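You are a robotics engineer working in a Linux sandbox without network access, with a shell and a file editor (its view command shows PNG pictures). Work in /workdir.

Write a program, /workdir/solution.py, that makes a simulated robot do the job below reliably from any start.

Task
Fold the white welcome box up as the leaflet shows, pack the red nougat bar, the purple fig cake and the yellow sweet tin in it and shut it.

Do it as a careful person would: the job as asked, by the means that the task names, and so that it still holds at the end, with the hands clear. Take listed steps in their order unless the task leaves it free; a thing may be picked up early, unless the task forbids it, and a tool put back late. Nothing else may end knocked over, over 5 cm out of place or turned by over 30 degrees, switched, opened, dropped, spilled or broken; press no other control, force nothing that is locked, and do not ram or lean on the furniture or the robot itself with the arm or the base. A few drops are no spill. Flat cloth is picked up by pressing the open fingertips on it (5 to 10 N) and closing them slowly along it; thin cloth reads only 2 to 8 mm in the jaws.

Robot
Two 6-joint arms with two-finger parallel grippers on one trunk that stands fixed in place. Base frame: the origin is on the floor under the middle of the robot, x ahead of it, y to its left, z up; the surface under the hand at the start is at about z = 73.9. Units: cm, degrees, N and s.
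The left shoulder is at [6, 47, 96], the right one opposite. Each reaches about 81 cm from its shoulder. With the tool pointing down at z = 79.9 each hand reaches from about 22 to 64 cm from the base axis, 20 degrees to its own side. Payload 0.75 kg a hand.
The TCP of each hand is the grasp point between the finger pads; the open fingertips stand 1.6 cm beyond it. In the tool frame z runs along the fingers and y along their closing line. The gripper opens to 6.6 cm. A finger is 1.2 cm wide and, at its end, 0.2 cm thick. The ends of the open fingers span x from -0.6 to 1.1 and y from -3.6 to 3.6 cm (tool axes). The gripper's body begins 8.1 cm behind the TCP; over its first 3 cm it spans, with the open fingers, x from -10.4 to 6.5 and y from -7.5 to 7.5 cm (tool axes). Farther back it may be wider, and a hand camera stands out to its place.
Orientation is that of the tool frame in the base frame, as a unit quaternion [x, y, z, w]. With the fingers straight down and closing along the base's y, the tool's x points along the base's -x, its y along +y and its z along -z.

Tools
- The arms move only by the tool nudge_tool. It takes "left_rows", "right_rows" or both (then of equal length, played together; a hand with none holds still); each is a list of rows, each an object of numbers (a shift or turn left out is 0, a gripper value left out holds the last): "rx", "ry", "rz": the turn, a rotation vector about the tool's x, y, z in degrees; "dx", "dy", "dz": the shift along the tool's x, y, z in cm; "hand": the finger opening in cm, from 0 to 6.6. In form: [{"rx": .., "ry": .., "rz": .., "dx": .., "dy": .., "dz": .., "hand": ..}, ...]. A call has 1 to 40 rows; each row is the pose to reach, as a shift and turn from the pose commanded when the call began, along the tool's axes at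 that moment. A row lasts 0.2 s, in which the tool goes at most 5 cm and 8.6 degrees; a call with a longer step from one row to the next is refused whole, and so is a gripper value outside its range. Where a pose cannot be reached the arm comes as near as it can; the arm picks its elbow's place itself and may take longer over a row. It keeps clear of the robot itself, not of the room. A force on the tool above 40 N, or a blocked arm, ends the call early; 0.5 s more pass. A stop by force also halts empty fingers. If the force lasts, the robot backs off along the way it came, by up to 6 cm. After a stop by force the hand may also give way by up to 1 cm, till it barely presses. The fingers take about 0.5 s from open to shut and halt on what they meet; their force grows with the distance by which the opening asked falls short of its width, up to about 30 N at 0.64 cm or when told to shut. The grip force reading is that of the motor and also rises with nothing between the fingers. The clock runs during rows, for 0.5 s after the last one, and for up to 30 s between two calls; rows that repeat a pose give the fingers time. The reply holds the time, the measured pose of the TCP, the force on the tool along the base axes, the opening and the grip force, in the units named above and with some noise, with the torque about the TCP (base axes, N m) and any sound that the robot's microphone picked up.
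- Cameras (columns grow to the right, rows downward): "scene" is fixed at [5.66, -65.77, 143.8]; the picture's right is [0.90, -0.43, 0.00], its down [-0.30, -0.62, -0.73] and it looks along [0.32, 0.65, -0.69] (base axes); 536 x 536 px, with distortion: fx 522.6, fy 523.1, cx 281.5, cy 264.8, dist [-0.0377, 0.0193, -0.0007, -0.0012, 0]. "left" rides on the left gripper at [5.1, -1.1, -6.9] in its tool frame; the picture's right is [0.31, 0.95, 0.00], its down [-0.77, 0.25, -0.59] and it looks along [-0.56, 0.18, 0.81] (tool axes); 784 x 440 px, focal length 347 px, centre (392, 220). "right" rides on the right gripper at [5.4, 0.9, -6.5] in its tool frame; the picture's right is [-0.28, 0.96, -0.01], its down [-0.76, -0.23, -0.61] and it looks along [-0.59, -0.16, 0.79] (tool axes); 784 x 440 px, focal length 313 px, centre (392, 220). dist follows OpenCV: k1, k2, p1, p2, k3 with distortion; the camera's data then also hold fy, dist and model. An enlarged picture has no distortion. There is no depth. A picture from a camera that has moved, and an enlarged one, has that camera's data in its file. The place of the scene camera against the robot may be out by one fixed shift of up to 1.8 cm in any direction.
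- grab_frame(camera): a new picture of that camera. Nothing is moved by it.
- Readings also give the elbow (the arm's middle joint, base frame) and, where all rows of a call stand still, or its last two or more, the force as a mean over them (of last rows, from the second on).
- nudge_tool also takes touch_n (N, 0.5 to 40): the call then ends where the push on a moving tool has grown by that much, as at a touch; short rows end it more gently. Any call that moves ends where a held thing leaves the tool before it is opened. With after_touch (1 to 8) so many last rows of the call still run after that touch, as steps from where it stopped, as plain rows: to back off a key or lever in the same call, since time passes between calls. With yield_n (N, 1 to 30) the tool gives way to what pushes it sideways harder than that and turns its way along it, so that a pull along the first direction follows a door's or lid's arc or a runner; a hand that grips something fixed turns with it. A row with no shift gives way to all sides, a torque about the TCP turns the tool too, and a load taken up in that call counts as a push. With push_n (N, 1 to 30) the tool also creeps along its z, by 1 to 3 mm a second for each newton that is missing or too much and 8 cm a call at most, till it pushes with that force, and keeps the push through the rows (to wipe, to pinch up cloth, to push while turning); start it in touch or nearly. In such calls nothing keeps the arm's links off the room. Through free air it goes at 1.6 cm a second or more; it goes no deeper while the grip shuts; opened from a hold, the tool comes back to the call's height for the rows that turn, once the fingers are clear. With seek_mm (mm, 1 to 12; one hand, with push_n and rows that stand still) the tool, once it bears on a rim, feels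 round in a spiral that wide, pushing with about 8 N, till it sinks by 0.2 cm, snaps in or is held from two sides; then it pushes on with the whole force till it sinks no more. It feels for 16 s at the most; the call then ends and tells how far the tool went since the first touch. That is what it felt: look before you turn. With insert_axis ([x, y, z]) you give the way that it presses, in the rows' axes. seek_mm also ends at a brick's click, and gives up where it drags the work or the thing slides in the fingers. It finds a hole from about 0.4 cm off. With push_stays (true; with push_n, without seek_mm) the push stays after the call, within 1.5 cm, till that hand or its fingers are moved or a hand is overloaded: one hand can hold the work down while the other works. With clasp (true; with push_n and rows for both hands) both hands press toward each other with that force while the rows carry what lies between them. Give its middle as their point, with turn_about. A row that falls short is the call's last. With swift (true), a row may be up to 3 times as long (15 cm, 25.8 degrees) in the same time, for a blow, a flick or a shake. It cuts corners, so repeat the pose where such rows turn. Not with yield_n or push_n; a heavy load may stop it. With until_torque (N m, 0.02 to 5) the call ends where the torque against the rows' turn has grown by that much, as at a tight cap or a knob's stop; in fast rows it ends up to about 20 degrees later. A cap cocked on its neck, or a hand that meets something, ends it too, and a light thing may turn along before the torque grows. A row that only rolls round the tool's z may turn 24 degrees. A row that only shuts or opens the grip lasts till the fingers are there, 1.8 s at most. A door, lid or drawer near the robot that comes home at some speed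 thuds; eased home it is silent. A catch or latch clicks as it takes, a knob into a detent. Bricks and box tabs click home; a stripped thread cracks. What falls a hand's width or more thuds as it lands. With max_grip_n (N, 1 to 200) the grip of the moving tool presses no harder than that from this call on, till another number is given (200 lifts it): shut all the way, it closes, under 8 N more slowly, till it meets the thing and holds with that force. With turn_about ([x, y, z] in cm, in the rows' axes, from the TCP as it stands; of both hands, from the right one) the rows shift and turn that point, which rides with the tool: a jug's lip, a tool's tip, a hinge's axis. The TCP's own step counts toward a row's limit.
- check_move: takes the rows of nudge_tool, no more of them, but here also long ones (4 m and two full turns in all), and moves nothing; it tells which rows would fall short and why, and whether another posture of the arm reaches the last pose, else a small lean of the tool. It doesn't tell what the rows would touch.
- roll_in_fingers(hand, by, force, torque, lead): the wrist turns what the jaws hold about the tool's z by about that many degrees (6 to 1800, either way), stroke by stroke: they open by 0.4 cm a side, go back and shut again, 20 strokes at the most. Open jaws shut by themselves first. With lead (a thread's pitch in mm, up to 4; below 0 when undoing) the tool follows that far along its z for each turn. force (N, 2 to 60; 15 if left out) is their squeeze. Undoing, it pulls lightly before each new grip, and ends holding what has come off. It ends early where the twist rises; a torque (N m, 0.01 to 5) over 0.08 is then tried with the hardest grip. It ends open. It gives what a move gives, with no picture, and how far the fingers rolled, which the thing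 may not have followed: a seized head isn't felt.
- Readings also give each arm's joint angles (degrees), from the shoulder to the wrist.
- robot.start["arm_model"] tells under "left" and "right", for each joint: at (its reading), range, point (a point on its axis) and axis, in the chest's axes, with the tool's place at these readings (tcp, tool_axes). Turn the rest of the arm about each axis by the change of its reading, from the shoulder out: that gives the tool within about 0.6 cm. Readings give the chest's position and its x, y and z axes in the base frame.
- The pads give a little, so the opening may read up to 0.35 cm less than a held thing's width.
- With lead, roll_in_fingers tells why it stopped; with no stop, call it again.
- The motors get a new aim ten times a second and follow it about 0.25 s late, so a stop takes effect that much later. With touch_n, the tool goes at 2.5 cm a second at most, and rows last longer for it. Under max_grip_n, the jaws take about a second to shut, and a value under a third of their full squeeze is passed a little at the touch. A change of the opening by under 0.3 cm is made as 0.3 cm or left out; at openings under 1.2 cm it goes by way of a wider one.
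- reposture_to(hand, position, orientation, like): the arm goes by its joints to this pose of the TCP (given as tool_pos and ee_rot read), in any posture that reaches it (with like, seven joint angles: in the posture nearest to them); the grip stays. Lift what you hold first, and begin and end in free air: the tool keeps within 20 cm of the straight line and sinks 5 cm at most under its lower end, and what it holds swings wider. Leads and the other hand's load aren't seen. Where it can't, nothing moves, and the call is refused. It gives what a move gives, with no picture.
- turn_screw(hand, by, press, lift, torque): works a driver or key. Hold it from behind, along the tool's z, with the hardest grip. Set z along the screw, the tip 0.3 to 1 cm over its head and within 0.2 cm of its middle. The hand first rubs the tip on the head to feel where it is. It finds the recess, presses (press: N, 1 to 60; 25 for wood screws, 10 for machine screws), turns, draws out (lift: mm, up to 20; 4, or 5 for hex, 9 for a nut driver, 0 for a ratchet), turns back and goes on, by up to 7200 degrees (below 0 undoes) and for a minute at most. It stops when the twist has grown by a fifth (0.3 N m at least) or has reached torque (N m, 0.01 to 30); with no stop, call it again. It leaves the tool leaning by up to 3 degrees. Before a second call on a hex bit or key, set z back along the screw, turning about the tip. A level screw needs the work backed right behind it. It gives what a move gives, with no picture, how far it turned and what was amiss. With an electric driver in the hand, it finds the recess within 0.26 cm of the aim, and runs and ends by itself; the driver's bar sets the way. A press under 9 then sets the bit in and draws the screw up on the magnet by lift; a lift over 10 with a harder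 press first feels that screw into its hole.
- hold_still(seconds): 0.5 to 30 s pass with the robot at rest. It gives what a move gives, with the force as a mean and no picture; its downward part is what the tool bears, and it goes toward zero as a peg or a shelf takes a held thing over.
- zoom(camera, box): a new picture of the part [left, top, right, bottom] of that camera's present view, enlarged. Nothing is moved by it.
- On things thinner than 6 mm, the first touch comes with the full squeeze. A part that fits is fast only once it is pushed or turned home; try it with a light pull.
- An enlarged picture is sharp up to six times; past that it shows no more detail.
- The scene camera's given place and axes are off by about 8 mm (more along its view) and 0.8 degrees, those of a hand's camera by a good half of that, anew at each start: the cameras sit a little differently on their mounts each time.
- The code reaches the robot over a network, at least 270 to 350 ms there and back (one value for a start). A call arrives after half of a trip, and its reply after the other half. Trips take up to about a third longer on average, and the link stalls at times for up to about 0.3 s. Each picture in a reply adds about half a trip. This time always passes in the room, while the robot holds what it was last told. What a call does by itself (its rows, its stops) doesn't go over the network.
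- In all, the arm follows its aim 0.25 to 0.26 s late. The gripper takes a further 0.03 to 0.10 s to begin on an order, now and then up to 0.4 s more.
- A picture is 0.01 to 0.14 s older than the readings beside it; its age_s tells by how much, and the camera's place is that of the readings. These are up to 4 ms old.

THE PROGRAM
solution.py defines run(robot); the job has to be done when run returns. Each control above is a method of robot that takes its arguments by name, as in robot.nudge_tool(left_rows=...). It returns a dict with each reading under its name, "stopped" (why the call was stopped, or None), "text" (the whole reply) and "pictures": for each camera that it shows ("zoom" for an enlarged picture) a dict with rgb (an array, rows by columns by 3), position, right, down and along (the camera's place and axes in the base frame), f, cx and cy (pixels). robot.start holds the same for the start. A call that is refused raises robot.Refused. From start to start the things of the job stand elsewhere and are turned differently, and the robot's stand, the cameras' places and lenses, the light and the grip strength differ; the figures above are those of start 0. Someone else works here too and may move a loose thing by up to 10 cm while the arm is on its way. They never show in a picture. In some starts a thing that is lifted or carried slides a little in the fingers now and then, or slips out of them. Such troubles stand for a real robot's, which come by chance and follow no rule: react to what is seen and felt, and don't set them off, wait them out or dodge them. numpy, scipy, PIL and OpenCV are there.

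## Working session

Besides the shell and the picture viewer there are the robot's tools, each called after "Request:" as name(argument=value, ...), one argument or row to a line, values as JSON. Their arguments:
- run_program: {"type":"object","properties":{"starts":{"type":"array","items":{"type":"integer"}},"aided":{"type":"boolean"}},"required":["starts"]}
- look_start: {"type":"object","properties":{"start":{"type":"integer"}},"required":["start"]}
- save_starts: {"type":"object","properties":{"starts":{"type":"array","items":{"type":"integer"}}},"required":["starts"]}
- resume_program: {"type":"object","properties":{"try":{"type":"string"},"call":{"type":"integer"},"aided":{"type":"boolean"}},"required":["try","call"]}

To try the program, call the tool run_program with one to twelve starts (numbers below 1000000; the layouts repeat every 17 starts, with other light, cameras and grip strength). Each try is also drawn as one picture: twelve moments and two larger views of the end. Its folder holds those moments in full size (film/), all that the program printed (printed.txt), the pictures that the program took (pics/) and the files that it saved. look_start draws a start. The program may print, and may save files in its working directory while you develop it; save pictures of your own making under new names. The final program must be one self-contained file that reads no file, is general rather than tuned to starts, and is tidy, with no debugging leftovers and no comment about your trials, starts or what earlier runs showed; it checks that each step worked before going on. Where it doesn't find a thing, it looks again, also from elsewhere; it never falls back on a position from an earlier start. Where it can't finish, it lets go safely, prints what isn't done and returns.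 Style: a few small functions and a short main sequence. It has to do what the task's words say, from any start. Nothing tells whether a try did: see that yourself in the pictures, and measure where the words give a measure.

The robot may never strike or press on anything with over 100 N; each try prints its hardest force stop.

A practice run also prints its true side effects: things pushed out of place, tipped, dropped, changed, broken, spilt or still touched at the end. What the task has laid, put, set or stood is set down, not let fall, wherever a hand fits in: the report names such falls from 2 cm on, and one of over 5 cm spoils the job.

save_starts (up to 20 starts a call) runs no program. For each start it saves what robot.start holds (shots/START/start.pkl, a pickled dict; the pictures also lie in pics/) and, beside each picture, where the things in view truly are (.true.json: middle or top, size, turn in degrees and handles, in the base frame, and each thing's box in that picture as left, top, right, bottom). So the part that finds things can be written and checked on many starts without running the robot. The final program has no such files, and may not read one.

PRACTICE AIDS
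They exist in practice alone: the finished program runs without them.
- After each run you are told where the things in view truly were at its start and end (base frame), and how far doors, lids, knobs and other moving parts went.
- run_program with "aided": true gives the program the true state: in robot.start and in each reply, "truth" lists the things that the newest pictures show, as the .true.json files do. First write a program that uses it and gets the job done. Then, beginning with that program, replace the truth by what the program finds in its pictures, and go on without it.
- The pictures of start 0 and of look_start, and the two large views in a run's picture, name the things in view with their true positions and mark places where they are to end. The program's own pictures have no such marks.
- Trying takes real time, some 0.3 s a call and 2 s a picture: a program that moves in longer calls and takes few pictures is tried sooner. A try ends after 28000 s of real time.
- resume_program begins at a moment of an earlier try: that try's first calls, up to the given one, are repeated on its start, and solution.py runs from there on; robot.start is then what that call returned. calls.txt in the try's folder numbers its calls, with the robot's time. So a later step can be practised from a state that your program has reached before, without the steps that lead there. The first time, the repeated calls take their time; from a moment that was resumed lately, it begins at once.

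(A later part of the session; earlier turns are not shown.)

Request:
run_program(
  starts=[630,631,632,633,634,635,636,637,638,639,640,641],
  aided=false,
)

```text
start 630: the program ran to its end; ended at 1794 s after 673 calls; force stops 1, the hardest at 40 N; side effects: none; picture: runs/100_start630/film.png
truly, at the start (base frame, cm): white welcome box middle [40.7, -24.0, 73.6], turned 163.0 degrees; red nougat bar middle [38.0, 26.0, 74.4], turned -131.0 degrees; white welcome box inside top [40.7, -24.1, 73.7], turned 163.0 degrees; purple fig cake middle [44.0, 9.7, 74.4], turned 175.0 degrees; yellow sweet tin middle [32.3, 7.5, 74.4], turned 10.0 degrees; white welcome box right side middle [30.5, -20.7, 73.6], turned to -0.0 degrees (shut 90.0, open 0.0); white welcome box right back ear middle [27.2, -31.4, 73.6], turned to 0.0 degrees (shut 90.0, open 0.0); white welcome box back wall middle [37.3, -34.7, 73.6], turned to -0.0 degrees (shut 90.0, open 0.0); white welcome box right front ear middle [33.9, -10.0, 73.6], turned to -0.0 degrees (shut 90.0, open 0.0); white welcome box front wall middle [44.1, -13.3, 73.6], turned to -0.0 degrees (shut 90.0, open 0.0); white welcome box wall top middle [45.0, -10.5, 73.6], turned to -0.0 degrees (shut 90.0, open 0.0); white welcome box left side middle [50.9, -27.2, 73.6], turned to -0.0 degrees (shut 90.0, open 0.0); white welcome box left back ear middle [47.6, -37.8, 73.6], turned to 0.0 degrees (shut 90.0, open 0.0); white welcome box inner wall middle [45.8, -7.8, 73.6], turned to -0.0 degrees (shut 90.0, open 0.0); white welcome box right lid wing middle [24.8, -42.3, 73.6], turned to 0.0 degrees (shut 90.0, open 0.0); white welcome box lid middle [34.1, -44.9, 73.6], turned to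 0.0 degrees (shut 90.0, open 0.0)
truly, at the end (base frame, cm): white welcome box wall top middle [36.2, 10.4, 78.7], turned to 85.2 degrees (shut 90.0, open 0.0); white welcome box front wall middle [36.1, 10.7, 76.2], turned to 89.5 degrees (shut 90.0, open 0.0); white welcome box inner wall middle [36.2, 10.0, 76.2], turned to 94.0 degrees (shut 90.0, open 0.0); white welcome box lid middle [36.5, 1.3, 78.4], turned to 94.6 degrees (shut 90.0, open 0.0); white welcome box right side middle [28.3, 1.8, 76.2], turned to 90.1 degrees (shut 90.0, open 0.0); white welcome box right lid wing middle [28.9, 1.3, 76.4], turned to 94.6 degrees (shut 90.0, open 0.0); white welcome box left lid wing middle [44.0, 1.8, 76.4], turned to 95.7 degrees (shut 90.0, open 0.0); white welcome box left side middle [44.6, 2.3, 76.2], turned to 89.7 degrees (shut 90.0, open 0.0); white welcome box back wall middle [36.7, -6.7, 76.2], turned to 87.7 degrees (shut 90.0, open 0.0); tennis ball middle [60.6, 10.1, 77.1], turned 109.0 degrees; blue trinket dish middle [60.6, 10.1, 74.4], turned -71.0 degrees; box leaflet middle [73.9, -24.1, 86.7], turned -84.0 degrees
truly, parts that move: white welcome box right side turns from 90 (shut) to 0 (open) degrees: -0 at the start, -0 to 145 on the way, 90.1 at the end; white welcome box right back ear turns from 90 (shut) to 0 (open) degrees: 0 at the start, -24.8 to 160.5 on the way, 89.5 at the end; white welcome box back wall turns from 90 (shut) to 0 (open) degrees: -0 at the start, -7.9 to 90.5 on the way, 87.7 at the end; white welcome box right front ear turns from 90 (shut) to 0 (open) degrees: -0 at the start, -23.4 to 160.7 on the way, 89.6 at the end; white welcome box front wall turns from 90 (shut) to 0 (open) degrees: -0 at the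 start, -0.2 to 90.5 on the way, 89.5 at the end; white welcome box wall top turns from 90 (shut) to 0 (open) degrees: -0 at the start, -0.1 to 97.3 on the way, 85.2 at the end; white welcome box left side turns from 90 (shut) to 0 (open) degrees: -0 at the start, -0.1 to 139.4 on the way, 89.7 at the end; white welcome box left back ear turns from 90 (shut) to 0 (open) degrees: 0 at the start, -10.1 to 161.3 on the way, 89.6 at the end
The box is folded, packed and shut.

start 631: the program ran to its end; ended at 1816 s after 703 calls; force stops 0; side effects: none; picture: runs/100_start631/film.png
truly, at the start (base frame, cm): white welcome box middle [43.4, -11.7, 75.1], turned 155.0 degrees; red nougat bar middle [33.3, 12.5, 75.9], turned -111.0 degrees; white welcome box inside top [43.3, -11.8, 75.2], turned 155.0 degrees; purple fig cake middle [47.6, 21.5, 75.9], turned 66.0 degrees; yellow sweet tin middle [40.0, 11.4, 75.9], turned 51.0 degrees; white welcome box right side middle [33.7, -7.2, 75.1], turned to -0.0 degrees (shut 90.0, open 0.0); white welcome box right back ear middle [29.0, -17.3, 75.1], turned to 0.0 degrees (shut 90.0, open 0.0); white welcome box right front ear middle [38.4, 3.1, 75.1], turned to -0.0 degrees (shut 90.0, open 0.0); white welcome box back wall middle [38.7, -21.8, 75.1], turned to -0.0 degrees (shut 90.0, open 0.0); white welcome box front wall middle [48.1, -1.5, 75.1], turned to -0.0 degrees (shut 90.0, open 0.0); white welcome box wall top middle [49.3, 1.2, 75.1], turned to -0.0 degrees (shut 90.0, open 0.0); white welcome box inner wall middle [50.5, 3.7, 75.1], turned to -0.0 degrees (shut 90.0, open 0.0); white welcome box left side middle [53.1, -16.1, 75.1], turned to -0.0 degrees (shut 90.0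, open 0.0); white welcome box right lid wing middle [25.3, -27.8, 75.1], turned to 0.0 degrees (shut 90.0, open 0.0); white welcome box left back ear middle [48.4, -26.3, 75.1], turned to 0.0 degrees (shut 90.0, open 0.0); white welcome box left front ear middle [57.8, -5.9, 75.1], turned to -0.0 degrees (shut 90.0, open 0.0)
truly, at the end (base frame, cm): white welcome box middle [36.1, 2.2, 75.1], turned -178.0 degrees; white welcome box wall top middle [35.8, 10.6, 80.2], turned to 87.2 degrees (shut 90.0, open 0.0); white welcome box front wall middle [35.8, 10.9, 77.6], turned to 89.4 degrees (shut 90.0, open 0.0); white welcome box inner wall middle [35.8, 10.2, 77.7], turned to 92.0 degrees (shut 90.0, open 0.0); white welcome box lid flap middle [35.8, 9.7, 77.4], turned to 85.1 degrees (shut 90.0, open 0.0); white welcome box lid middle [36.1, 1.5, 79.8], turned to 94.6 degrees (shut 90.0, open 0.0); white welcome box right side middle [27.9, 1.9, 77.6], turned to 89.6 degrees (shut 90.0, open 0.0); white welcome box right lid wing middle [28.6, 1.5, 77.9], turned to 94.4 degrees (shut 90.0, open 0.0); white welcome box left lid wing middle [43.6, 2.0, 77.9], turned to 94.7 degrees (shut 90.0, open 0.0); white welcome box left side middle [44.3, 2.5, 77.6], turned to 89.7 degrees (shut 90.0, open 0.0); white welcome box back wall middle [36.4, -6.5, 77.6], turned to 87.7 degrees (shut 90.0, open 0.0); tennis ball middle [65.9, 9.4, 78.6], turned 84.0 degrees; blue trinket dish middle [65.9, 9.4, 75.9], turned -96.0 degrees
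truly, parts that move: white welcome box right side turns from 90 (shut) to 0 (open) degrees: -0 at the start, -0.1 to 136.5 on the way, 89.6 at the end; white welcome box right back ear turns from 90 (shut) to 0 (open) degrees: 0 at the start, -4.2 to 159.2 on the way, 89.5 at the end; white welcome box right front ear turns from 90 (shut) to 0 (open) degrees: -0 at the start, -3.7 to 161.4 on the way, 89.6 at the end; white welcome box back wall turns from 90 (shut) to 0 (open) degrees: -0 at the start, -8.3 to 90.5 on the way, 87.7 at the end; white welcome box front wall turns from 90 (shut) to 0 (open) degrees: -0 at the start, -0.3 to 90.5 on the way, 89.4 at the end; white welcome box wall top turns from 90 (shut) to 0 (open) degrees: -0 at the start, -0 to 97.6 on the way, 87.2 at the end; white welcome box inner wall turns from 90 (shut) to 0 (open) degrees: -0 at the start, -0 to 104.8 on the way, 92 at the end; white welcome box left side turns from 90 (shut) to 0 (open) degrees: -0 at the start, -0.3 to 138.5 on the way, 89.7 at the end
The box is folded, packed and shut.

start 632: the program ran to its end; ended at 1774 s after 672 calls; force stops 0; side effects: none; picture: runs/100_start632/film.png
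truly, at the start (base frame, cm): white welcome box middle [31.2, -18.4, 74.8], turned 170.0 degrees; red nougat bar middle [22.5, 12.9, 75.6], turned 67.0 degrees; white welcome box inside top [31.2, -18.6, 75.0], turned 170.0 degrees; purple fig cake middle [37.6, 10.1, 75.7], turned 109.0 degrees; yellow sweet tin middle [40.5, 21.8, 75.7], turned 32.0 degrees; white welcome box left side middle [41.7, -20.3, 74.8], turned to -0.0 degrees (shut 90.0, open 0.0); white welcome box left front ear middle [43.7, -9.3, 74.8], turned to -0.0 degrees (shut 90.0, open 0.0); white welcome box front wall middle [33.2, -7.4, 74.8], turned to -0.0 degrees (shut 90.0, open 0.0); white welcome box left back ear middle [39.7, -31.3, 74.8], turned to 0.0 degrees (shut 90.0, open 0.0); white welcome box back wall middle [29.2, -29.4, 74.8], turned to -0.0 degrees (shut 90.0, open 0.0); white welcome box wall top middle [33.7, -4.5, 74.8], turned to -0.0 degrees (shut 90.0, open 0.0); box leaflet middle [59.2, -30.4, 87.9], turned -93.0 degrees; white welcome box inner wall middle [34.2, -1.7, 74.8], turned to -0.0 degrees (shut 90.0, open 0.0); tennis ball middle [50.6, 12.6, 78.4], turned 104.0 degrees; white welcome box right front ear middle [22.7, -5.4, 74.8], turned to -0.0 degrees (shut 90.0, open 0.0); blue trinket dish middle [50.6, 12.6, 75.7], turned -76.0 degrees
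truly, at the end (base frame, cm): white welcome box wall top middle [35.9, 10.5, 79.9], turned to 86.6 degrees (shut 90.0, open 0.0); white welcome box front wall middle [35.9, 10.8, 77.4], turned to 89.4 degrees (shut 90.0, open 0.0); white welcome box inner wall middle [35.9, 10.1, 77.4], turned to 92.6 degrees (shut 90.0, open 0.0); white welcome box lid middle [36.2, 1.4, 79.6], turned to 94.6 degrees (shut 90.0, open 0.0); box leaflet middle [59.2, -30.4, 87.9], turned -93.0 degrees; white welcome box right side middle [28.1, 1.8, 77.4], turned to 89.9 degrees (shut 90.0, open 0.0); white welcome box right lid wing middle [28.7, 1.4, 77.6], turned to 95.2 degrees (shut 90.0, open 0.0); tennis ball middle [50.9, 12.7, 78.4], turned 106.0 degrees; white welcome box left lid wing middle [43.8, 2.0, 77.6], turned to 94.7 degrees (shut 90.0, open 0.0); white welcome box left side middle [44.4, 2.4, 77.4], turned to 89.6 degrees (shut 90.0, open 0.0); blue trinket dish middle [51.0, 12.7, 75.7], turned -74.0 degrees; white welcome box back wall middle [36.6, -6.6, 77.4], turned to 87.7 degrees (shut 90.0, open 0.0)
truly, parts that move: white welcome box left side turns from 90 (shut) to 0 (open) degrees: -0 at the start, -0 to 140.2 on the way, 89.6 at the end; white welcome box left front ear turns from 90 (shut) to 0 (open) degrees: -0 at the start, -7 to 163.1 on the way, 89.6 at the end; white welcome box front wall turns from 90 (shut) to 0 (open) degrees: -0 at the start, -0 to 90.5 on the way, 89.4 at the end; white welcome box left back ear turns from 90 (shut) to 0 (open) degrees: 0 at the start, -7 to 160.2 on the way, 89.5 at the end; white welcome box back wall turns from 90 (shut) to 0 (open) degrees: -0 at the start, -9.6 to 90.5 on the way, 87.7 at the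 end; white welcome box wall top turns from 90 (shut) to 0 (open) degrees: -0 at the start, -0 to 97.8 on the way, 86.6 at the end; white welcome box inner wall turns from 90 (shut) to 0 (open) degrees: -0 at the start, -0 to 108.9 on the way, 92.6 at the end; white welcome box right front ear turns from 90 (shut) to 0 (open) degrees: -0 at the start, -12.7 to 163.9 on the way, 89.6 at the end
The box is folded, packed and shut.

start 633: the program ran to its end; ended at 1935 s after 721 calls; force stops 0; side effects: none; picture: runs/100_start633/film.png
truly, at the start (base frame, cm): white welcome box middle [37.6, -20.9, 74.6], turned -161.0 degrees; red nougat bar middle [29.1, 3.5, 75.4], turned -113.0 degrees; white welcome box inside top [37.6, -21.1, 74.8], turned -161.0 degrees; purple fig cake middle [43.6, 6.3, 75.5], turned 82.0 degrees; yellow sweet tin middle [43.9, 15.1, 75.5], turned -114.0 degrees; white welcome box back wall middle [41.2, -31.5, 74.6], turned to -0.0 degrees (shut 90.0, open 0.0); white welcome box left back ear middle [51.3, -28.0, 74.6], turned to 0.0 degrees (shut 90.0, open 0.0); white welcome box lid middle [44.7, -41.7, 74.6], turned to 0.0 degrees (shut 90.0, open 0.0); white welcome box left lid wing middle [53.9, -38.8, 74.6], turned to 0.0 degrees (shut 90.0, open 0.0); white welcome box left side middle [47.7, -17.4, 74.6], turned to -0.0 degrees (shut 90.0, open 0.0); white welcome box right back ear middle [31.1, -34.9, 74.6], turned to 0.0 degrees (shut 90.0, open 0.0); white welcome box right lid wing middle [35.6, -45.1, 74.6], turned to 0.0 degrees (shut 90.0, open 0.0); white welcome box lid flap middle [48.0, -51.3, 74.6], turned to 0.0 degrees (shut 90.0, open 0.0); white welcome box right side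 middle [27.4, -24.4, 74.6], turned to -0.0 degrees (shut 90.0, open 0.0); white welcome box inner wall middle [32.1, -4.9, 74.6], turned to -0.0 degrees (shut 90.0, open 0.0); white welcome box wall top middle [33.0, -7.6, 74.6], turned to -0.0 degrees (shut 90.0, open 0.0)
truly, at the end (base frame, cm): white welcome box middle [36.9, 1.8, 74.6], turned -179.0 degrees; white welcome box wall top middle [36.8, 10.1, 79.8], turned to 84.5 degrees (shut 90.0, open 0.0); white welcome box front wall middle [36.8, 10.4, 77.2], turned to 89.5 degrees (shut 90.0, open 0.0); white welcome box inner wall middle [36.8, 9.7, 77.3], turned to 94.7 degrees (shut 90.0, open 0.0); white welcome box lid middle [36.9, 1.1, 79.4], turned to 94.6 degrees (shut 90.0, open 0.0); white welcome box right side middle [28.7, 1.7, 77.2], turned to 89.7 degrees (shut 90.0, open 0.0); white welcome box right lid wing middle [29.5, 1.2, 77.4], turned to 99.2 degrees (shut 90.0, open 0.0); white welcome box left lid wing middle [44.4, 1.4, 77.4], turned to 95.1 degrees (shut 90.0, open 0.0); white welcome box left side middle [45.1, 1.8, 77.2], turned to 89.7 degrees (shut 90.0, open 0.0); white welcome box back wall middle [37.0, -7.0, 77.2], turned to 87.7 degrees (shut 90.0, open 0.0); tennis ball middle [67.1, 14.0, 78.2], turned 59.0 degrees; blue trinket dish middle [67.1, 14.0, 75.5], turned -121.0 degrees; box leaflet middle [75.1, -20.7, 87.8], turned -100.0 degrees
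truly, parts that move: white welcome box back wall turns from 90 (shut) to 0 (open) degrees: -0 at the start, -9.2 to 90.5 on the way, 87.7 at the end; white welcome box left back ear turns from 90 (shut) to 0 (open) degrees: 0 at the start, -12.1 to 157.1 on the way, 89.5 at the end; white welcome box lid turns from 90 (shut) to 0 (open) degrees: 0 at the start, -5.7 to 94.6 on the way, 94.6 at the end; white welcome box left lid wing turns from 90 (shut) to 0 (open) degrees: 0 at the start, 0 to 172 on the way, 95.1 at the end; white welcome box left side turns from 90 (shut) to 0 (open) degrees: -0 at the start, -0.2 to 141.9 on the way, 89.7 at the end; white welcome box right back ear turns from 90 (shut) to 0 (open) degrees: 0 at the start, -1.6 to 158.5 on the way, 89.5 at the end; white welcome box right lid wing turns from 90 (shut) to 0 (open) degrees: 0 at the start, 0 to 172 on the way, 99.2 at the end; white welcome box lid flap turns from 90 (shut) to 0 (open) degrees: 0 at the start, 0 to 104 on the way, 85.1 at the end
The box is folded, packed and shut.

start 634: the program ran to its end; ended at 1886 s after 699 calls; force stops 1, the hardest at 40 N; side effects: none; picture: runs/100_start634/film.png
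truly, at the start (base frame, cm): white welcome box middle [44.4, -16.1, 75.1], turned -173.0 degrees; red nougat bar middle [28.2, 9.2, 75.9], turned -108.0 degrees; white welcome box inside top [44.4, -16.3, 75.2], turned -173.0 degrees; purple fig cake middle [44.3, 10.0, 75.9], turned 17.0 degrees; yellow sweet tin middle [34.8, 9.1, 75.9], turned -111.0 degrees; white welcome box right side middle [33.8, -17.5, 75.1], turned to -0.0 degrees (shut 90.0, open 0.0); white welcome box right back ear middle [35.2, -28.6, 75.1], turned to 0.0 degrees (shut 90.0, open 0.0); white welcome box back wall middle [45.8, -27.3, 75.1], turned to -0.0 degrees (shut 90.0, open 0.0); white welcome box right front ear middle [32.4, -6.3, 75.1], turned to -0.0 degrees (shut 90.0, open 0.0); white welcome box front wall middle [43.0, -5.0, 75.1], turned to -0.0 degrees (shut 90.0, open 0.0); white welcome box wall top middle [42.7, -2.1, 75.1], turned to -0.0 degrees (shut 90.0, open 0.0); white welcome box left side middle [55.0, -14.8, 75.1], turned to -0.0 degrees (shut 90.0, open 0.0); white welcome box right lid wing middle [37.5, -39.4, 75.1], turned to 0.0 degrees (shut 90.0, open 0.0); white welcome box left back ear middle [56.4, -25.9, 75.1], turned to 0.0 degrees (shut 90.0, open 0.0); white welcome box lid middle [47.1, -37.9, 75.1], turned to 0.0 degrees (shut 90.0, open 0.0); white welcome box inner wall middle [42.3, 0.7, 75.1], turned to -0.0 degrees (shut 90.0, open 0.0)
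truly, at the end (base frame, cm): white welcome box wall top middle [36.3, 10.5, 80.2], turned to 86.0 degrees (shut 90.0, open 0.0); white welcome box front wall middle [36.3, 10.8, 77.7], turned to 89.5 degrees (shut 90.0, open 0.0); white welcome box inner wall middle [36.3, 10.1, 77.7], turned to 93.1 degrees (shut 90.0, open 0.0); white welcome box lid middle [36.4, 1.4, 79.9], turned to 94.6 degrees (shut 90.0, open 0.0); white welcome box right side middle [28.3, 2.0, 77.7], turned to 89.9 degrees (shut 90.0, open 0.0); white welcome box right lid wing middle [28.9, 1.6, 77.9], turned to 94.3 degrees (shut 90.0, open 0.0); white welcome box left side middle [44.6, 2.3, 77.7], turned to 89.7 degrees (shut 90.0, open 0.0); tennis ball middle [57.0, 15.3, 78.6], turned 20.0 degrees; blue trinket dish middle [57.0, 15.3, 75.9], turned -160.0 degrees; white welcome box back wall middle [36.6, -6.6, 77.7], turned to 87.7 degrees (shut 90.0, open 0.0); box leaflet middle [74.0, -15.5, 88.2], turned -93.0 degrees
truly, parts that move: white welcome box right side turns from 90 (shut) to 0 (open) degrees: -0 at the start, -0.1 to 137.3 on the way, 89.9 at the end; white welcome box right back ear turns from 90 (shut) to 0 (open) degrees: 0 at the start, -6.8 to 160.3 on the way, 89.5 at the end; white welcome box back wall turns from 90 (shut) to 0 (open) degrees: -0 at the start, -9.5 to 90.5 on the way, 87.7 at the end; white welcome box right front ear turns from 90 (shut) to 0 (open) degrees: -0 at the start, -5.4 to 165.1 on the way, 89.6 at the end; white welcome box front wall turns from 90 (shut) to 0 (open) degrees: -0 at the start, -0 to 90.6 on the way, 89.5 at the end; white welcome box wall top turns from 90 (shut) to 0 (open) degrees: -0 at the start, -0.1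 to 96.2 on the way, 86 at the end; white welcome box left side turns from 90 (shut) to 0 (open) degrees: -0 at the start, -0.3 to 138.3 on the way, 89.7 at the end; white welcome box right lid wing turns from 90 (shut) to 0 (open) degrees: 0 at the start, 0 to 172 on the way, 94.3 at the end
The box is folded, packed and shut.

start 635: the program ran to its end; ended at 1954 s after 731 calls; force stops 0; side effects: red nougat bar was let fall 3 cm into its place; picture: runs/100_start635/film.png
truly, at the start (base frame, cm): white welcome box middle [37.4, -17.9, 74.3], turned 167.0 degrees; red nougat bar middle [49.4, 13.0, 75.1], turned 81.0 degrees; white welcome box inside top [37.4, -18.1, 74.5], turned 167.0 degrees; purple fig cake middle [39.2, 16.9, 75.2], turned -20.0 degrees; yellow sweet tin middle [25.1, 7.4, 75.2], turned 32.0 degrees; white welcome box right side middle [27.0, -15.5, 74.3], turned to -0.0 degrees (shut 90.0, open 0.0); white welcome box right front ear middle [29.5, -4.5, 74.3], turned to -0.0 degrees (shut 90.0, open 0.0); white welcome box front wall middle [39.9, -7.0, 74.3], turned to -0.0 degrees (shut 90.0, open 0.0); white welcome box right back ear middle [24.4, -26.4, 74.3], turned to 0.0 degrees (shut 90.0, open 0.0); white welcome box back wall middle [34.9, -28.9, 74.3], turned to -0.0 degrees (shut 90.0, open 0.0); white welcome box wall top middle [40.6, -4.2, 74.3], turned to -0.0 degrees (shut 90.0, open 0.0); white welcome box left side middle [47.8, -20.4, 74.3], turned to -0.0 degrees (shut 90.0, open 0.0); white welcome box inner wall middle [41.2, -1.4, 74.3], turned to -0.0 degrees (shut 90.0, open 0.0); white welcome box left front ear middle [50.4, -9.4, 74.3], turned to -0.0 degrees (shut 90.0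, open 0.0); white welcome box left back ear middle [45.3, -31.2, 74.3], turned to 0.0 degrees (shut 90.0, open 0.0); white welcome box right lid wing middle [22.9, -37.4, 74.3], turned to 0.0 degrees (shut 90.0, open 0.0)
truly, at the end (base frame, cm): white welcome box wall top middle [34.8, 10.0, 79.4], turned to 86.9 degrees (shut 90.0, open 0.0); white welcome box front wall middle [34.8, 10.3, 76.9], turned to 89.4 degrees (shut 90.0, open 0.0); white welcome box inner wall middle [34.9, 9.6, 76.9], turned to 92.3 degrees (shut 90.0, open 0.0); white welcome box lid middle [35.5, 0.9, 79.1], turned to 94.6 degrees (shut 90.0, open 0.0); white welcome box right side middle [27.3, 1.1, 76.9], turned to 89.6 degrees (shut 90.0, open 0.0); white welcome box right lid wing middle [27.9, 0.7, 77.1], turned to 95.3 degrees (shut 90.0, open 0.0); white welcome box left lid wing middle [42.9, 1.7, 77.1], turned to 96.1 degrees (shut 90.0, open 0.0); white welcome box left side middle [43.6, 2.2, 76.9], turned to 89.6 degrees (shut 90.0, open 0.0); white welcome box back wall middle [36.0, -7.1, 76.9], turned to 87.7 degrees (shut 90.0, open 0.0); tennis ball middle [61.4, 15.6, 77.9], turned 97.0 degrees; blue trinket dish middle [61.4, 15.6, 75.2], turned -83.0 degrees; box leaflet middle [66.3, -13.3, 87.4], turned -86.0 degrees
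truly, parts that move: white welcome box right side turns from 90 (shut) to 0 (open) degrees: -0 at the start, -0 to 142.6 on the way, 89.6 at the end; white welcome box right front ear turns from 90 (shut) to 0 (open) degrees: -0 at the start, -10.8 to 169.5 on the way, 89.6 at the end; white welcome box front wall turns from 90 (shut) to 0 (open) degrees: -0 at the start, -0.1 to 90.6 on the way, 89.4 at the end; white welcome box right back ear turns from 90 (shut) to 0 (open) degrees: 0 at the start, -13.9 to 161.9 on the way, 89.5 at the end; white welcome box back wall turns from 90 (shut) to 0 (open) degrees: -0 at the start, -8.4 to 90.5 on the way, 87.7 at the end; white welcome box wall top turns from 90 (shut) to 0 (open) degrees: -0 at the start, -0 to 96.9 on the way, 86.9 at the end; white welcome box left side turns from 90 (shut) to 0 (open) degrees: -0 at the start, -0.1 to 137.7 on the way, 89.6 at the end; white welcome box inner wall turns from 90 (shut) to 0 (open) degrees: -0 at the start, -0 to 105.1 on the way, 92.3 at the end
The box is folded, packed and shut.

start 636: the program ran to its end; ended at 1936 s after 713 calls; force stops 0; side effects: none; picture: runs/100_start636/film.png
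truly, at the start (base frame, cm): white welcome box middle [34.7, -16.9, 74.6], turned -158.0 degrees; red nougat bar middle [26.6, 24.7, 75.4], turned -54.0 degrees; white welcome box inside top [34.8, -17.1, 74.7], turned -158.0 degrees; purple fig cake middle [46.5, 24.4, 75.4], turned 109.0 degrees; yellow sweet tin middle [42.1, 12.2, 75.4], turned 78.0 degrees; white welcome box front wall middle [30.6, -6.5, 74.6], turned to -0.0 degrees (shut 90.0, open 0.0); white welcome box wall top middle [29.5, -3.8, 74.6], turned to -0.0 degrees (shut 90.0, open 0.0); white welcome box left side middle [44.7, -13.0, 74.6], turned to -0.0 degrees (shut 90.0, open 0.0); white welcome box left front ear middle [40.5, -2.5, 74.6], turned to -0.0 degrees (shut 90.0, open 0.0); white welcome box inner wall middle [28.5, -1.2, 74.6], turned to -0.0 degrees (shut 90.0, open 0.0); white welcome box right side middle [24.8, -20.9, 74.6], turned to 0.0 degrees (shut 90.0, open 0.0); white welcome box right front ear middle [20.6, -10.4, 74.6], turned to -0.0 degrees (shut 90.0, open 0.0); white welcome box back wall middle [38.9, -27.4, 74.6], turned to -0.0 degrees (shut 90.0, open 0.0); white welcome box left back ear middle [48.8, -23.4, 74.6], turned to 0.0 degrees (shut 90.0, open 0.0); white welcome box right back ear middle [28.9, -31.3, 74.6], turned to 0.0 degrees (shut 90.0, open 0.0); white welcome box lid middle [42.8, -37.3, 74.6], turned to 0.0 degrees (shut 90.0, open 0.0)
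truly, at the end (base frame, cm): white welcome box wall top middle [37.1, 10.5, 79.7], turned to 85.8 degrees (shut 90.0, open 0.0); white welcome box front wall middle [37.1, 10.9, 77.1], turned to 89.5 degrees (shut 90.0, open 0.0); white welcome box inner wall middle [37.1, 10.2, 77.2], turned to 93.4 degrees (shut 90.0, open 0.0); white welcome box lid middle [37.5, 1.5, 79.3], turned to 94.6 degrees (shut 90.0, open 0.0); white welcome box right side middle [29.3, 1.9, 77.1], turned to 90.0 degrees (shut 90.0, open 0.0); white welcome box right lid wing middle [30.1, 1.5, 77.4], turned to 99.9 degrees (shut 90.0, open 0.0); white welcome box left lid wing middle [44.9, 2.0, 77.4], turned to 97.3 degrees (shut 90.0, open 0.0); white welcome box left side middle [45.6, 2.5, 77.1], turned to 89.7 degrees (shut 90.0, open 0.0); white welcome box back wall middle [37.8, -6.6, 77.1], turned to 87.7 degrees (shut 90.0, open 0.0); tennis ball middle [62.9, 21.1, 78.1], turned 116.0 degrees; blue trinket dish middle [62.9, 21.1, 75.4], turned -64.0 degrees; box leaflet middle [72.8, -15.0, 87.7], turned -80.0 degrees
truly, parts that move: white welcome box front wall turns from 90 (shut) to 0 (open) degrees: -0 at the start, -0 to 90.6 on the way, 89.5 at the end; white welcome box wall top turns from 90 (shut) to 0 (open) degrees: -0 at the start, -0.1 to 97.7 on the way, 85.8 at the end; white welcome box left side turns from 90 (shut) to 0 (open) degrees: -0 at the start, -0.1 to 139.7 on the way, 89.7 at the end; white welcome box left front ear turns from 90 (shut) to 0 (open) degrees: -0 at the start, -6.5 to 164.9 on the way, 89.6 at the end; white welcome box inner wall turns from 90 (shut) to 0 (open) degrees: -0 at the start, -0 to 99.8 on the way, 93.4 at the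 end; white welcome box right side turns from 90 (shut) to 0 (open) degrees: 0 at the start, -0.4 to 138.2 on the way, 90 at the end; white welcome box right front ear turns from 90 (shut) to 0 (open) degrees: -0 at the start, -6.9 to 161.8 on the way, 89.6 at the end; white welcome box back wall turns from 90 (shut) to 0 (open) degrees: -0 at the start, -10 to 90.5 on the way, 87.7 at the end
The box is folded, packed and shut.

start 637: the program ran to its end; ended at 1865 s after 696 calls; force stops 0; side effects: none; picture: runs/100_start637/film.png
truly, at the start (base frame, cm): white welcome box middle [42.2, -15.2, 73.7], turned 146.0 degrees; red nougat bar middle [35.0, 7.5, 74.5], turned 68.0 degrees; white welcome box inside top [42.1, -15.3, 73.9], turned 146.0 degrees; purple fig cake middle [44.7, 17.9, 74.6], turned 172.0 degrees; yellow sweet tin middle [44.7, 10.7, 74.6], turned -64.0 degrees; white welcome box back wall middle [35.9, -24.5, 73.7], turned to -0.0 degrees (shut 90.0, open 0.0); white welcome box right back ear middle [27.1, -18.4, 73.7], turned to 0.0 degrees (shut 90.0, open 0.0); white welcome box right side middle [33.4, -9.1, 73.7], turned to 0.0 degrees (shut 90.0, open 0.0); white welcome box left back ear middle [44.7, -30.5, 73.7], turned to 0.0 degrees (shut 90.0, open 0.0); white welcome box left side middle [51.1, -21.3, 73.7], turned to -0.0 degrees (shut 90.0, open 0.0); white welcome box lid middle [29.8, -33.3, 73.7], turned to 0.0 degrees (shut 90.0, open 0.0); white welcome box right lid wing middle [21.7, -28.1, 73.7], turned to 0.0 degrees (shut 90.0, open 0.0); white welcome box right front ear middle [39.7, 0.1, 73.7], turned to -0.0 degrees (shut 90.0, open 0.0); white welcome box front wall middle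 [48.6, -5.9, 73.7], turned to -0.0 degrees (shut 90.0, open 0.0); white welcome box left lid wing middle [37.6, -39.0, 73.7], turned to 0.0 degrees (shut 90.0, open 0.0); white welcome box wall top middle [50.2, -3.5, 73.7], turned to -0.0 degrees (shut 90.0, open 0.0)
truly, at the end (base frame, cm): white welcome box wall top middle [35.4, 10.7, 78.9], turned to 86.3 degrees (shut 90.0, open 0.0); white welcome box front wall middle [35.4, 11.1, 76.3], turned to 89.5 degrees (shut 90.0, open 0.0); white welcome box inner wall middle [35.5, 10.4, 76.4], turned to 92.9 degrees (shut 90.0, open 0.0); white welcome box lid middle [36.0, 1.7, 78.5], turned to 94.6 degrees (shut 90.0, open 0.0); white welcome box right side middle [27.8, 1.9, 76.3], turned to 90.2 degrees (shut 90.0, open 0.0); white welcome box right lid wing middle [28.5, 1.5, 76.5], turned to 95.6 degrees (shut 90.0, open 0.0); white welcome box left lid wing middle [43.4, 2.4, 76.5], turned to 96.0 degrees (shut 90.0, open 0.0); white welcome box left side middle [44.1, 2.9, 76.3], turned to 89.7 degrees (shut 90.0, open 0.0); white welcome box back wall middle [36.4, -6.3, 76.3], turned to 87.7 degrees (shut 90.0, open 0.0); tennis ball middle [64.0, 20.6, 77.3], turned 125.0 degrees; blue trinket dish middle [64.0, 20.6, 74.6], turned -55.0 degrees; box leaflet middle [77.7, -19.3, 86.9], turned -96.0 degrees
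truly, parts that move: white welcome box back wall turns from 90 (shut) to 0 (open) degrees: -0 at the start, -8.8 to 90.5 on the way, 87.7 at the end; white welcome box right back ear turns from 90 (shut) to 0 (open) degrees: 0 at the start, -21.5 to 163.9 on the way, 89.5 at the end; white welcome box right side turns from 90 (shut) to 0 (open) degrees: 0 at the start, 0 to 144.2 on the way, 90.2 at the end; white welcome box left back ear turns from 90 (shut) to 0 (open) degrees: 0 at the start, -6.9 to 156.1 on the way, 89.6 at the end; white welcome box left side turns from 90 (shut) to 0 (open) degrees: -0 at the start, -0.2 to 138 on the way, 89.7 at the end; white welcome box lid turns from 90 (shut) to 0 (open) degrees: 0 at the start, -6.1 to 94.6 on the way, 94.6 at the end; white welcome box right lid wing turns from 90 (shut) to 0 (open) degrees: 0 at the start, 0 to 172 on the way, 95.6 at the end; white welcome box right front ear turns from 90 (shut) to 0 (open) degrees: -0 at the start, -20.3 to 161 on the way, 89.6 at the end
The box is folded, packed and shut.

start 638: the program ran to its end; ended at 1729 s after 641 calls; force stops 0; side effects: none; picture: runs/100_start638/film.png
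truly, at the start (base frame, cm): white welcome box middle [38.2, -10.7, 75.0], turned -153.0 degrees; red nougat bar middle [28.1, 28.4, 75.8], turned -92.0 degrees; white welcome box inside top [38.3, -10.8, 75.1], turned -153.0 degrees; purple fig cake middle [33.6, 17.0, 75.8], turned -64.0 degrees; yellow sweet tin middle [55.9, 16.6, 75.8], turned 165.0 degrees; white welcome box right side middle [28.7, -15.6, 75.0], turned to -0.0 degrees (shut 90.0, open 0.0); white welcome box front wall middle [33.0, -0.7, 75.0], turned to -0.0 degrees (shut 90.0, open 0.0); white welcome box right front ear middle [23.5, -5.6, 75.0], turned to -0.0 degrees (shut 90.0, open 0.0); white welcome box wall top middle [31.7, 1.8, 75.0], turned to -0.0 degrees (shut 90.0, open 0.0); white welcome box back wall middle [43.4, -20.6, 75.0], turned to -0.0 degrees (shut 90.0, open 0.0); white welcome box left side middle [47.7, -5.7, 75.0], turned to -0.0 degrees (shut 90.0, open 0.0); white welcome box inner wall middle [30.4, 4.4, 75.0], turned to -0.0 degrees (shut 90.0, open 0.0); white welcome box right back ear middle [33.9, -25.5, 75.0], turned to 0.0 degrees (shut 90.0, open 0.0); white welcome box left front ear middle [42.5, 4.2, 75.0], turned to -0.0 degrees (shut 90.0, open 0.0); white welcome box left back ear middle [52.8, -15.6, 75.0], turned to 0.0 degrees (shut 90.0, open 0.0); white welcome box lid middle [48.3, -30.1, 75.0], turned to 0.0 degrees (shut 90.0, open 0.0)
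truly, at the end (base frame, cm): white welcome box wall top middle [35.5, 10.7, 80.1], turned to 86.8 degrees (shut 90.0, open 0.0); white welcome box front wall middle [35.5, 11.0, 77.5], turned to 89.4 degrees (shut 90.0, open 0.0); white welcome box inner wall middle [35.6, 10.3, 77.6], turned to 92.4 degrees (shut 90.0, open 0.0); white welcome box lid middle [36.0, 1.7, 79.7], turned to 94.6 degrees (shut 90.0, open 0.0); white welcome box right side middle [27.8, 2.0, 77.5], turned to 89.7 degrees (shut 90.0, open 0.0); white welcome box right lid wing middle [28.5, 1.5, 77.8], turned to 95.3 degrees (shut 90.0, open 0.0); white welcome box left side middle [44.1, 2.8, 77.5], turned to 89.6 degrees (shut 90.0, open 0.0); tennis ball middle [53.4, 31.9, 78.5], turned 104.0 degrees; blue trinket dish middle [53.4, 31.9, 75.8], turned -76.0 degrees; white welcome box back wall middle [36.4, -6.4, 77.5], turned to 87.7 degrees (shut 90.0, open 0.0)
truly, parts that move: white welcome box right side turns from 90 (shut) to 0 (open) degrees: -0 at the start, -0 to 136.9 on the way, 89.7 at the end; white welcome box front wall turns from 90 (shut) to 0 (open) degrees: -0 at the start, -0 to 90.6 on the way, 89.4 at the end; white welcome box right front ear turns from 90 (shut) to 0 (open) degrees: -0 at the start, -3.8 to 155.1 on the way, 89.6 at the end; white welcome box wall top turns from 90 (shut) to 0 (open) degrees: -0 at the start, -0 to 97 on the way, 86.8 at the end; white welcome box back wall turns from 90 (shut) to 0 (open) degrees: -0 at the start, -9.9 to 90.5 on the way, 87.7 at the end; white welcome box left side turns from 90 (shut) to 0 (open) degrees: -0 at the start, -0.1 to 136.4 on the way, 89.6 at the end; white welcome box inner wall turns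 from 90 (shut) to 0 (open) degrees: -0 at the start, -0 to 108.5 on the way, 92.4 at the end; white welcome box right back ear turns from 90 (shut) to 0 (open) degrees: 0 at the start, -4.6 to 153.1 on the way, 89.6 at the end
The box is folded, packed and shut.

start 639: the program ran to its end; ended at 1823 s after 678 calls; force stops 1, the hardest at 40 N; side effects: none; picture: runs/100_start639/film.png
truly, at the start (base frame, cm): white welcome box middle [46.7, -20.3, 73.5], turned -174.0 degrees; red nougat bar middle [31.2, 22.3, 74.3], turned 84.0 degrees; white welcome box inside top [46.7, -20.5, 73.6], turned -174.0 degrees; purple fig cake middle [36.8, 7.0, 74.3], turned 56.0 degrees; yellow sweet tin middle [47.2, 4.3, 74.3], turned 115.0 degrees; white welcome box right side middle [36.0, -21.4, 73.5], turned to -0.0 degrees (shut 90.0, open 0.0); white welcome box right front ear middle [34.9, -10.3, 73.5], turned to -0.0 degrees (shut 90.0, open 0.0); white welcome box front wall middle [45.6, -9.2, 73.5], turned to -0.0 degrees (shut 90.0, open 0.0); white welcome box inner wall middle [45.0, -3.5, 73.5], turned to -0.0 degrees (shut 90.0, open 0.0); white welcome box wall top middle [45.3, -6.3, 73.5], turned to -0.0 degrees (shut 90.0, open 0.0); white welcome box right back ear middle [37.2, -32.6, 73.5], turned to 0.0 degrees (shut 90.0, open 0.0); white welcome box back wall middle [47.9, -31.5, 73.5], turned to -0.0 degrees (shut 90.0, open 0.0); white welcome box left side middle [57.4, -19.2, 73.5], turned to -0.0 degrees (shut 90.0, open 0.0); white welcome box left front ear middle [56.2, -8.1, 73.5], turned to -0.0 degrees (shut 90.0, open 0.0); tennis ball middle [55.6, 26.6, 77.0], turned 52.0 degrees; white welcome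 box left back ear middle [58.5, -30.4, 73.5], turned to 0.0 degrees (shut 90.0, open 0.0)
truly, at the end (base frame, cm): white welcome box wall top middle [35.7, 10.8, 78.6], turned to 88.2 degrees (shut 90.0, open 0.0); white welcome box front wall middle [35.7, 11.2, 76.1], turned to 89.4 degrees (shut 90.0, open 0.0); white welcome box inner wall middle [35.7, 10.4, 76.1], turned to 91.0 degrees (shut 90.0, open 0.0); white welcome box lid flap middle [35.7, 10.0, 75.8], turned to 85.1 degrees (shut 90.0, open 0.0); white welcome box lid middle [36.0, 1.8, 78.3], turned to 94.6 degrees (shut 90.0, open 0.0); white welcome box right side middle [27.8, 2.2, 76.1], turned to 89.9 degrees (shut 90.0, open 0.0); white welcome box right lid wing middle [28.5, 1.7, 76.3], turned to 95.2 degrees (shut 90.0, open 0.0); white welcome box left lid wing middle [43.5, 2.3, 76.3], turned to 96.6 degrees (shut 90.0, open 0.0); white welcome box left side middle [44.1, 2.8, 76.1], turned to 89.6 degrees (shut 90.0, open 0.0); tennis ball middle [55.6, 26.6, 77.0], turned 52.0 degrees; blue trinket dish middle [55.6, 26.6, 74.3], turned -128.0 degrees; white welcome box back wall middle [36.3, -6.3, 76.1], turned to 87.7 degrees (shut 90.0, open 0.0)
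truly, parts that move: white welcome box right side turns from 90 (shut) to 0 (open) degrees: -0 at the start, -0.4 to 142.3 on the way, 89.9 at the end; white welcome box right front ear turns from 90 (shut) to 0 (open) degrees: -0 at the start, -17 to 156.7 on the way, 89.6 at the end; white welcome box front wall turns from 90 (shut) to 0 (open) degrees: -0 at the start, -0 to 90.6 on the way, 89.4 at the end; white welcome box inner wall turns from 90 (shut) to 0 (open) degrees: -0 at the start, -0 to 101.2 on the way, 91 at the end; white welcome box wall top turns from 90 (shut) to 0 (open) degrees: -0 at the start, -0.1 to 97.5 on the way, 88.2 at the end; white welcome box right back ear turns from 90 (shut) to 0 (open) degrees: 0 at the start, -18.1 to 159.3 on the way, 89.5 at the end; white welcome box back wall turns from 90 (shut) to 0 (open) degrees: -0 at the start, -9 to 90.5 on the way, 87.7 at the end; white welcome box left side turns from 90 (shut) to 0 (open) degrees: -0 at the start, -0.2 to 140.3 on the way, 89.6 at the end
The box is folded, packed and shut.

start 640: the program ran to its end; ended at 1711 s after 648 calls; force stops 0; side effects: none; picture: runs/100_start640/film.png
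truly, at the start (base frame, cm): white welcome box middle [31.9, -5.5, 73.2], turned -180.0 degrees; red nougat bar middle [23.4, 24.8, 74.0], turned -79.0 degrees; white welcome box inside top [31.9, -5.7, 73.3], turned -180.0 degrees; purple fig cake middle [32.1, 43.4, 74.0], turned -91.0 degrees; yellow sweet tin middle [33.0, 29.5, 74.0], turned 93.0 degrees; white welcome box front wall middle [31.9, 5.7, 73.2], turned to -0.0 degrees (shut 90.0, open 0.0); white welcome box right side middle [21.2, -5.5, 73.2], turned to -0.0 degrees (shut 90.0, open 0.0); white welcome box wall top middle [31.9, 8.6, 73.2], turned to -0.0 degrees (shut 90.0, open 0.0); white welcome box right front ear middle [21.2, 5.7, 73.2], turned to -0.0 degrees (shut 90.0, open 0.0); white welcome box inner wall middle [31.9, 11.4, 73.2], turned to -0.0 degrees (shut 90.0, open 0.0); white welcome box left side middle [42.6, -5.5, 73.2], turned to -0.0 degrees (shut 90.0, open 0.0); white welcome box left front ear middle [42.6, 5.7, 73.2], turned to -0.0 degrees (shut 90.0, open 0.0); white welcome box back wall middle [31.9, -16.8, 73.2], turned to -0.0 degrees (shut 90.0, open 0.0); white welcome box right back ear middle [21.2, -16.7, 73.2], turned to 0.0 degrees (shut 90.0, open 0.0); tennis ball middle [55.2, 31.5, 76.7], turned 118.0 degrees; white welcome box left back ear middle [42.6, -16.7, 73.2], turned to 0.0 degrees (shut 90.0, open 0.0)
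truly, at the end (base frame, cm): white welcome box wall top middle [36.8, 10.3, 78.3], turned to 86.0 degrees (shut 90.0, open 0.0); white welcome box front wall middle [36.8, 10.6, 75.7], turned to 89.5 degrees (shut 90.0, open 0.0); white welcome box inner wall middle [36.8, 9.9, 75.8], turned to 93.2 degrees (shut 90.0, open 0.0); white welcome box lid flap middle [36.8, 9.4, 75.5], turned to 85.1 degrees (shut 90.0, open 0.0); white welcome box lid middle [37.1, 1.2, 77.9], turned to 94.6 degrees (shut 90.0, open 0.0); white welcome box right side middle [28.9, 1.7, 75.7], turned to 90.1 degrees (shut 90.0, open 0.0); white welcome box right lid wing middle [29.5, 1.3, 75.9], turned to 94.2 degrees (shut 90.0, open 0.0); white welcome box left lid wing middle [44.5, 1.7, 75.9], turned to 96.1 degrees (shut 90.0, open 0.0); white welcome box left side middle [45.2, 2.1, 75.7], turned to 89.7 degrees (shut 90.0, open 0.0); white welcome box back wall middle [37.3, -6.8, 75.7], turned to 87.7 degrees (shut 90.0, open 0.0); blue trinket dish middle [55.2, 31.5, 74.0], turned -62.0 degrees; box leaflet middle [68.8, -12.6, 86.3], turned -78.0 degrees
truly, parts that move: white welcome box front wall turns from 90 (shut) to 0 (open) degrees: -0 at the start, -0 to 90.6 on the way, 89.5 at the end; white welcome box right side turns from 90 (shut) to 0 (open) degrees: -0 at the start, -0.1 to 140.6 on the way, 90.1 at the end; white welcome box wall top turns from 90 (shut) to 0 (open) degrees: -0 at the start, -0 to 97 on the way, 86 at the end; white welcome box right front ear turns from 90 (shut) to 0 (open) degrees: -0 at the start, -13.3 to 159.8 on the way, 89.6 at the end; white welcome box inner wall turns from 90 (shut) to 0 (open) degrees: -0 at the start,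 -0.1 to 100.3 on the way, 93.2 at the end; white welcome box left side turns from 90 (shut) to 0 (open) degrees: -0 at the start, -0.1 to 135.8 on the way, 89.7 at the end; white welcome box left front ear turns from 90 (shut) to 0 (open) degrees: -0 at the start, -2.6 to 162 on the way, 89.6 at the end; white welcome box back wall turns from 90 (shut) to 0 (open) degrees: -0 at the start, -9.1 to 90.5 on the way, 87.7 at the end
The box is folded, packed and shut.

start 641: the program ran to its end; ended at 1032 s after 407 calls; force stops 1, the hardest at 40 N; side effects: none; picture: runs/100_start641/film.png
truly, at the start (base frame, cm): white welcome box middle [37.6, -17.7, 74.9], turned -161.0 degrees; red nougat bar middle [29.0, 7.2, 75.7], turned 150.0 degrees; white welcome box inside top [37.6, -17.9, 75.1], turned -161.0 degrees; purple fig cake middle [39.2, 16.2, 75.8], turned 117.0 degrees; yellow sweet tin middle [53.0, 2.8, 75.8], turned -72.0 degrees; white welcome box front wall middle [33.9, -7.1, 74.9], turned to -0.0 degrees (shut 90.0, open 0.0); white welcome box right side middle [27.4, -21.2, 74.9], turned to -0.0 degrees (shut 90.0, open 0.0); white welcome box right front ear middle [23.8, -10.6, 74.9], turned to -0.0 degrees (shut 90.0, open 0.0); white welcome box wall top middle [33.0, -4.4, 74.9], turned to -0.0 degrees (shut 90.0, open 0.0); white welcome box inner wall middle [32.0, -1.7, 74.9], turned to -0.0 degrees (shut 90.0, open 0.0); white welcome box left side middle [47.7, -14.2, 74.9], turned to -0.0 degrees (shut 90.0, open 0.0); white welcome box left front ear middle [44.0, -3.6, 74.9], turned to -0.0 degrees (shut 90.0, open 0.0); white welcome box back wall middle [41.2, -28.3, 74.9], turned to -0.0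 degrees (shut 90.0, open 0.0); white welcome box right back ear middle [31.1, -31.8, 74.9], turned to 0.0 degrees (shut 90.0, open 0.0); white welcome box left back ear middle [51.3, -24.8, 74.9], turned to 0.0 degrees (shut 90.0, open 0.0); white welcome box lid middle [44.7, -38.5, 74.9], turned to 0.0 degrees (shut 90.0, open 0.0)
truly, at the end (base frame, cm): white welcome box middle [36.4, -10.0, 74.9], turned -176.0 degrees; red nougat bar middle [32.1, 32.1, 75.7], turned -180.0 degrees; white welcome box inside top [36.4, -10.1, 75.1], turned -176.0 degrees; purple fig cake middle [32.2, 40.4, 75.8], turned 150.0 degrees; yellow sweet tin middle [42.4, 30.6, 75.8], turned -38.0 degrees; white welcome box right back ear middle [29.5, -18.5, 78.7], turned to 95.7 degrees (shut 90.0, open 0.0); white welcome box lid middle [37.9, -31.8, 74.9], turned to 0.0 degrees (shut 90.0, open 0.0); white welcome box inner wall middle [35.3, 7.0, 74.9], turned to 0.0 degrees (shut 90.0, open 0.0); white welcome box right front ear middle [25.9, 0.6, 76.9], turned to -1.1 degrees (shut 90.0, open 0.0); white welcome box wall top middle [35.5, 4.1, 74.9], turned to 0.4 degrees (shut 90.0, open 0.0); white welcome box left back ear middle [46.1, -20.5, 77.3], turned to -2.3 degrees (shut 90.0, open 0.0); white welcome box right lid wing middle [28.3, -32.8, 75.0], turned to 1.3 degrees (shut 90.0, open 0.0); white welcome box back wall middle [37.2, -21.2, 74.9], turned to 0.0 degrees (shut 90.0, open 0.0); white welcome box front wall middle [35.7, 1.3, 74.9], turned to -0.0 degrees (shut 90.0, open 0.0); white welcome box left front ear middle [44.5, 1.9, 77.4], turned to -0.6 degrees (shut 90.0, open 0.0); white welcome box left lid wing middle [47.6, -31.5, 75.0], turned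 to 1.0 degrees (shut 90.0, open 0.0)
truly, parts that move: white welcome box front wall turns from 90 (shut) to 0 (open) degrees: -0 at the start, -1 to 1 on the way, -0 at the end; white welcome box right side turns from 90 (shut) to 0 (open) degrees: -0 at the start, -0.1 to 126.3 on the way, 52.6 at the end; white welcome box right front ear turns from 90 (shut) to 0 (open) degrees: -0 at the start, -1.3 to 1.2 on the way, -1.1 at the end; white welcome box wall top turns from 90 (shut) to 0 (open) degrees: -0 at the start, -0 to 1.3 on the way, 0.4 at the end; white welcome box inner wall turns from 90 (shut) to 0 (open) degrees: -0 at the start, -0 to 0.8 on the way, 0 at the end; white welcome box left side turns from 90 (shut) to 0 (open) degrees: -0 at the start, -0.1 to 139.5 on the way, 74.7 at the end; white welcome box left front ear turns from 90 (shut) to 0 (open) degrees: -0 at the start, -9.6 to 1.2 on the way, -0.6 at the end; white welcome box back wall turns from 90 (shut) to 0 (open) degrees: -0 at the start, -0.5 to 5 on the way, 0 at the end
Stopped, as an ear does not stay in. Not done: fold the ears in, roll the front wall over, fold the wings and the flap in, raise the back wall and the lid, pack the sweets, shut the lid
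```

```bash
cd /workdir && cmp solution.py my/final_g.py && echo same && wc -l solution.py src/*.py && ls runs | tail -15 && cat runs/100_start641/printed.txt | tail -20 && ls runs/100_start641
```

```text
same
  1601 solution.py
    90 src/a_geom.py
   264 src/b_arm.py
   112 src/c_box.py
   155 src/d_see.py
   170 src/e_track.py
   551 src/f_fold.py
   175 src/g_sweets.py
   120 src/h_main.py
  3238 total
099_start607
099_start619
099_start620
100_start630
100_start631
100_start632
100_start633
100_start634
100_start635
100_start636
100_start637
100_start638
100_start639
100_start640
100_start641
Stopped, as an ear does not stay in. Not done: fold the ears in, roll the front wall over, fold the wings and the flap in, raise the back wall and the lid, pack the sweets, shut the lid
calls.txt
film
film.png
pics
printed.txt
solution.py
```

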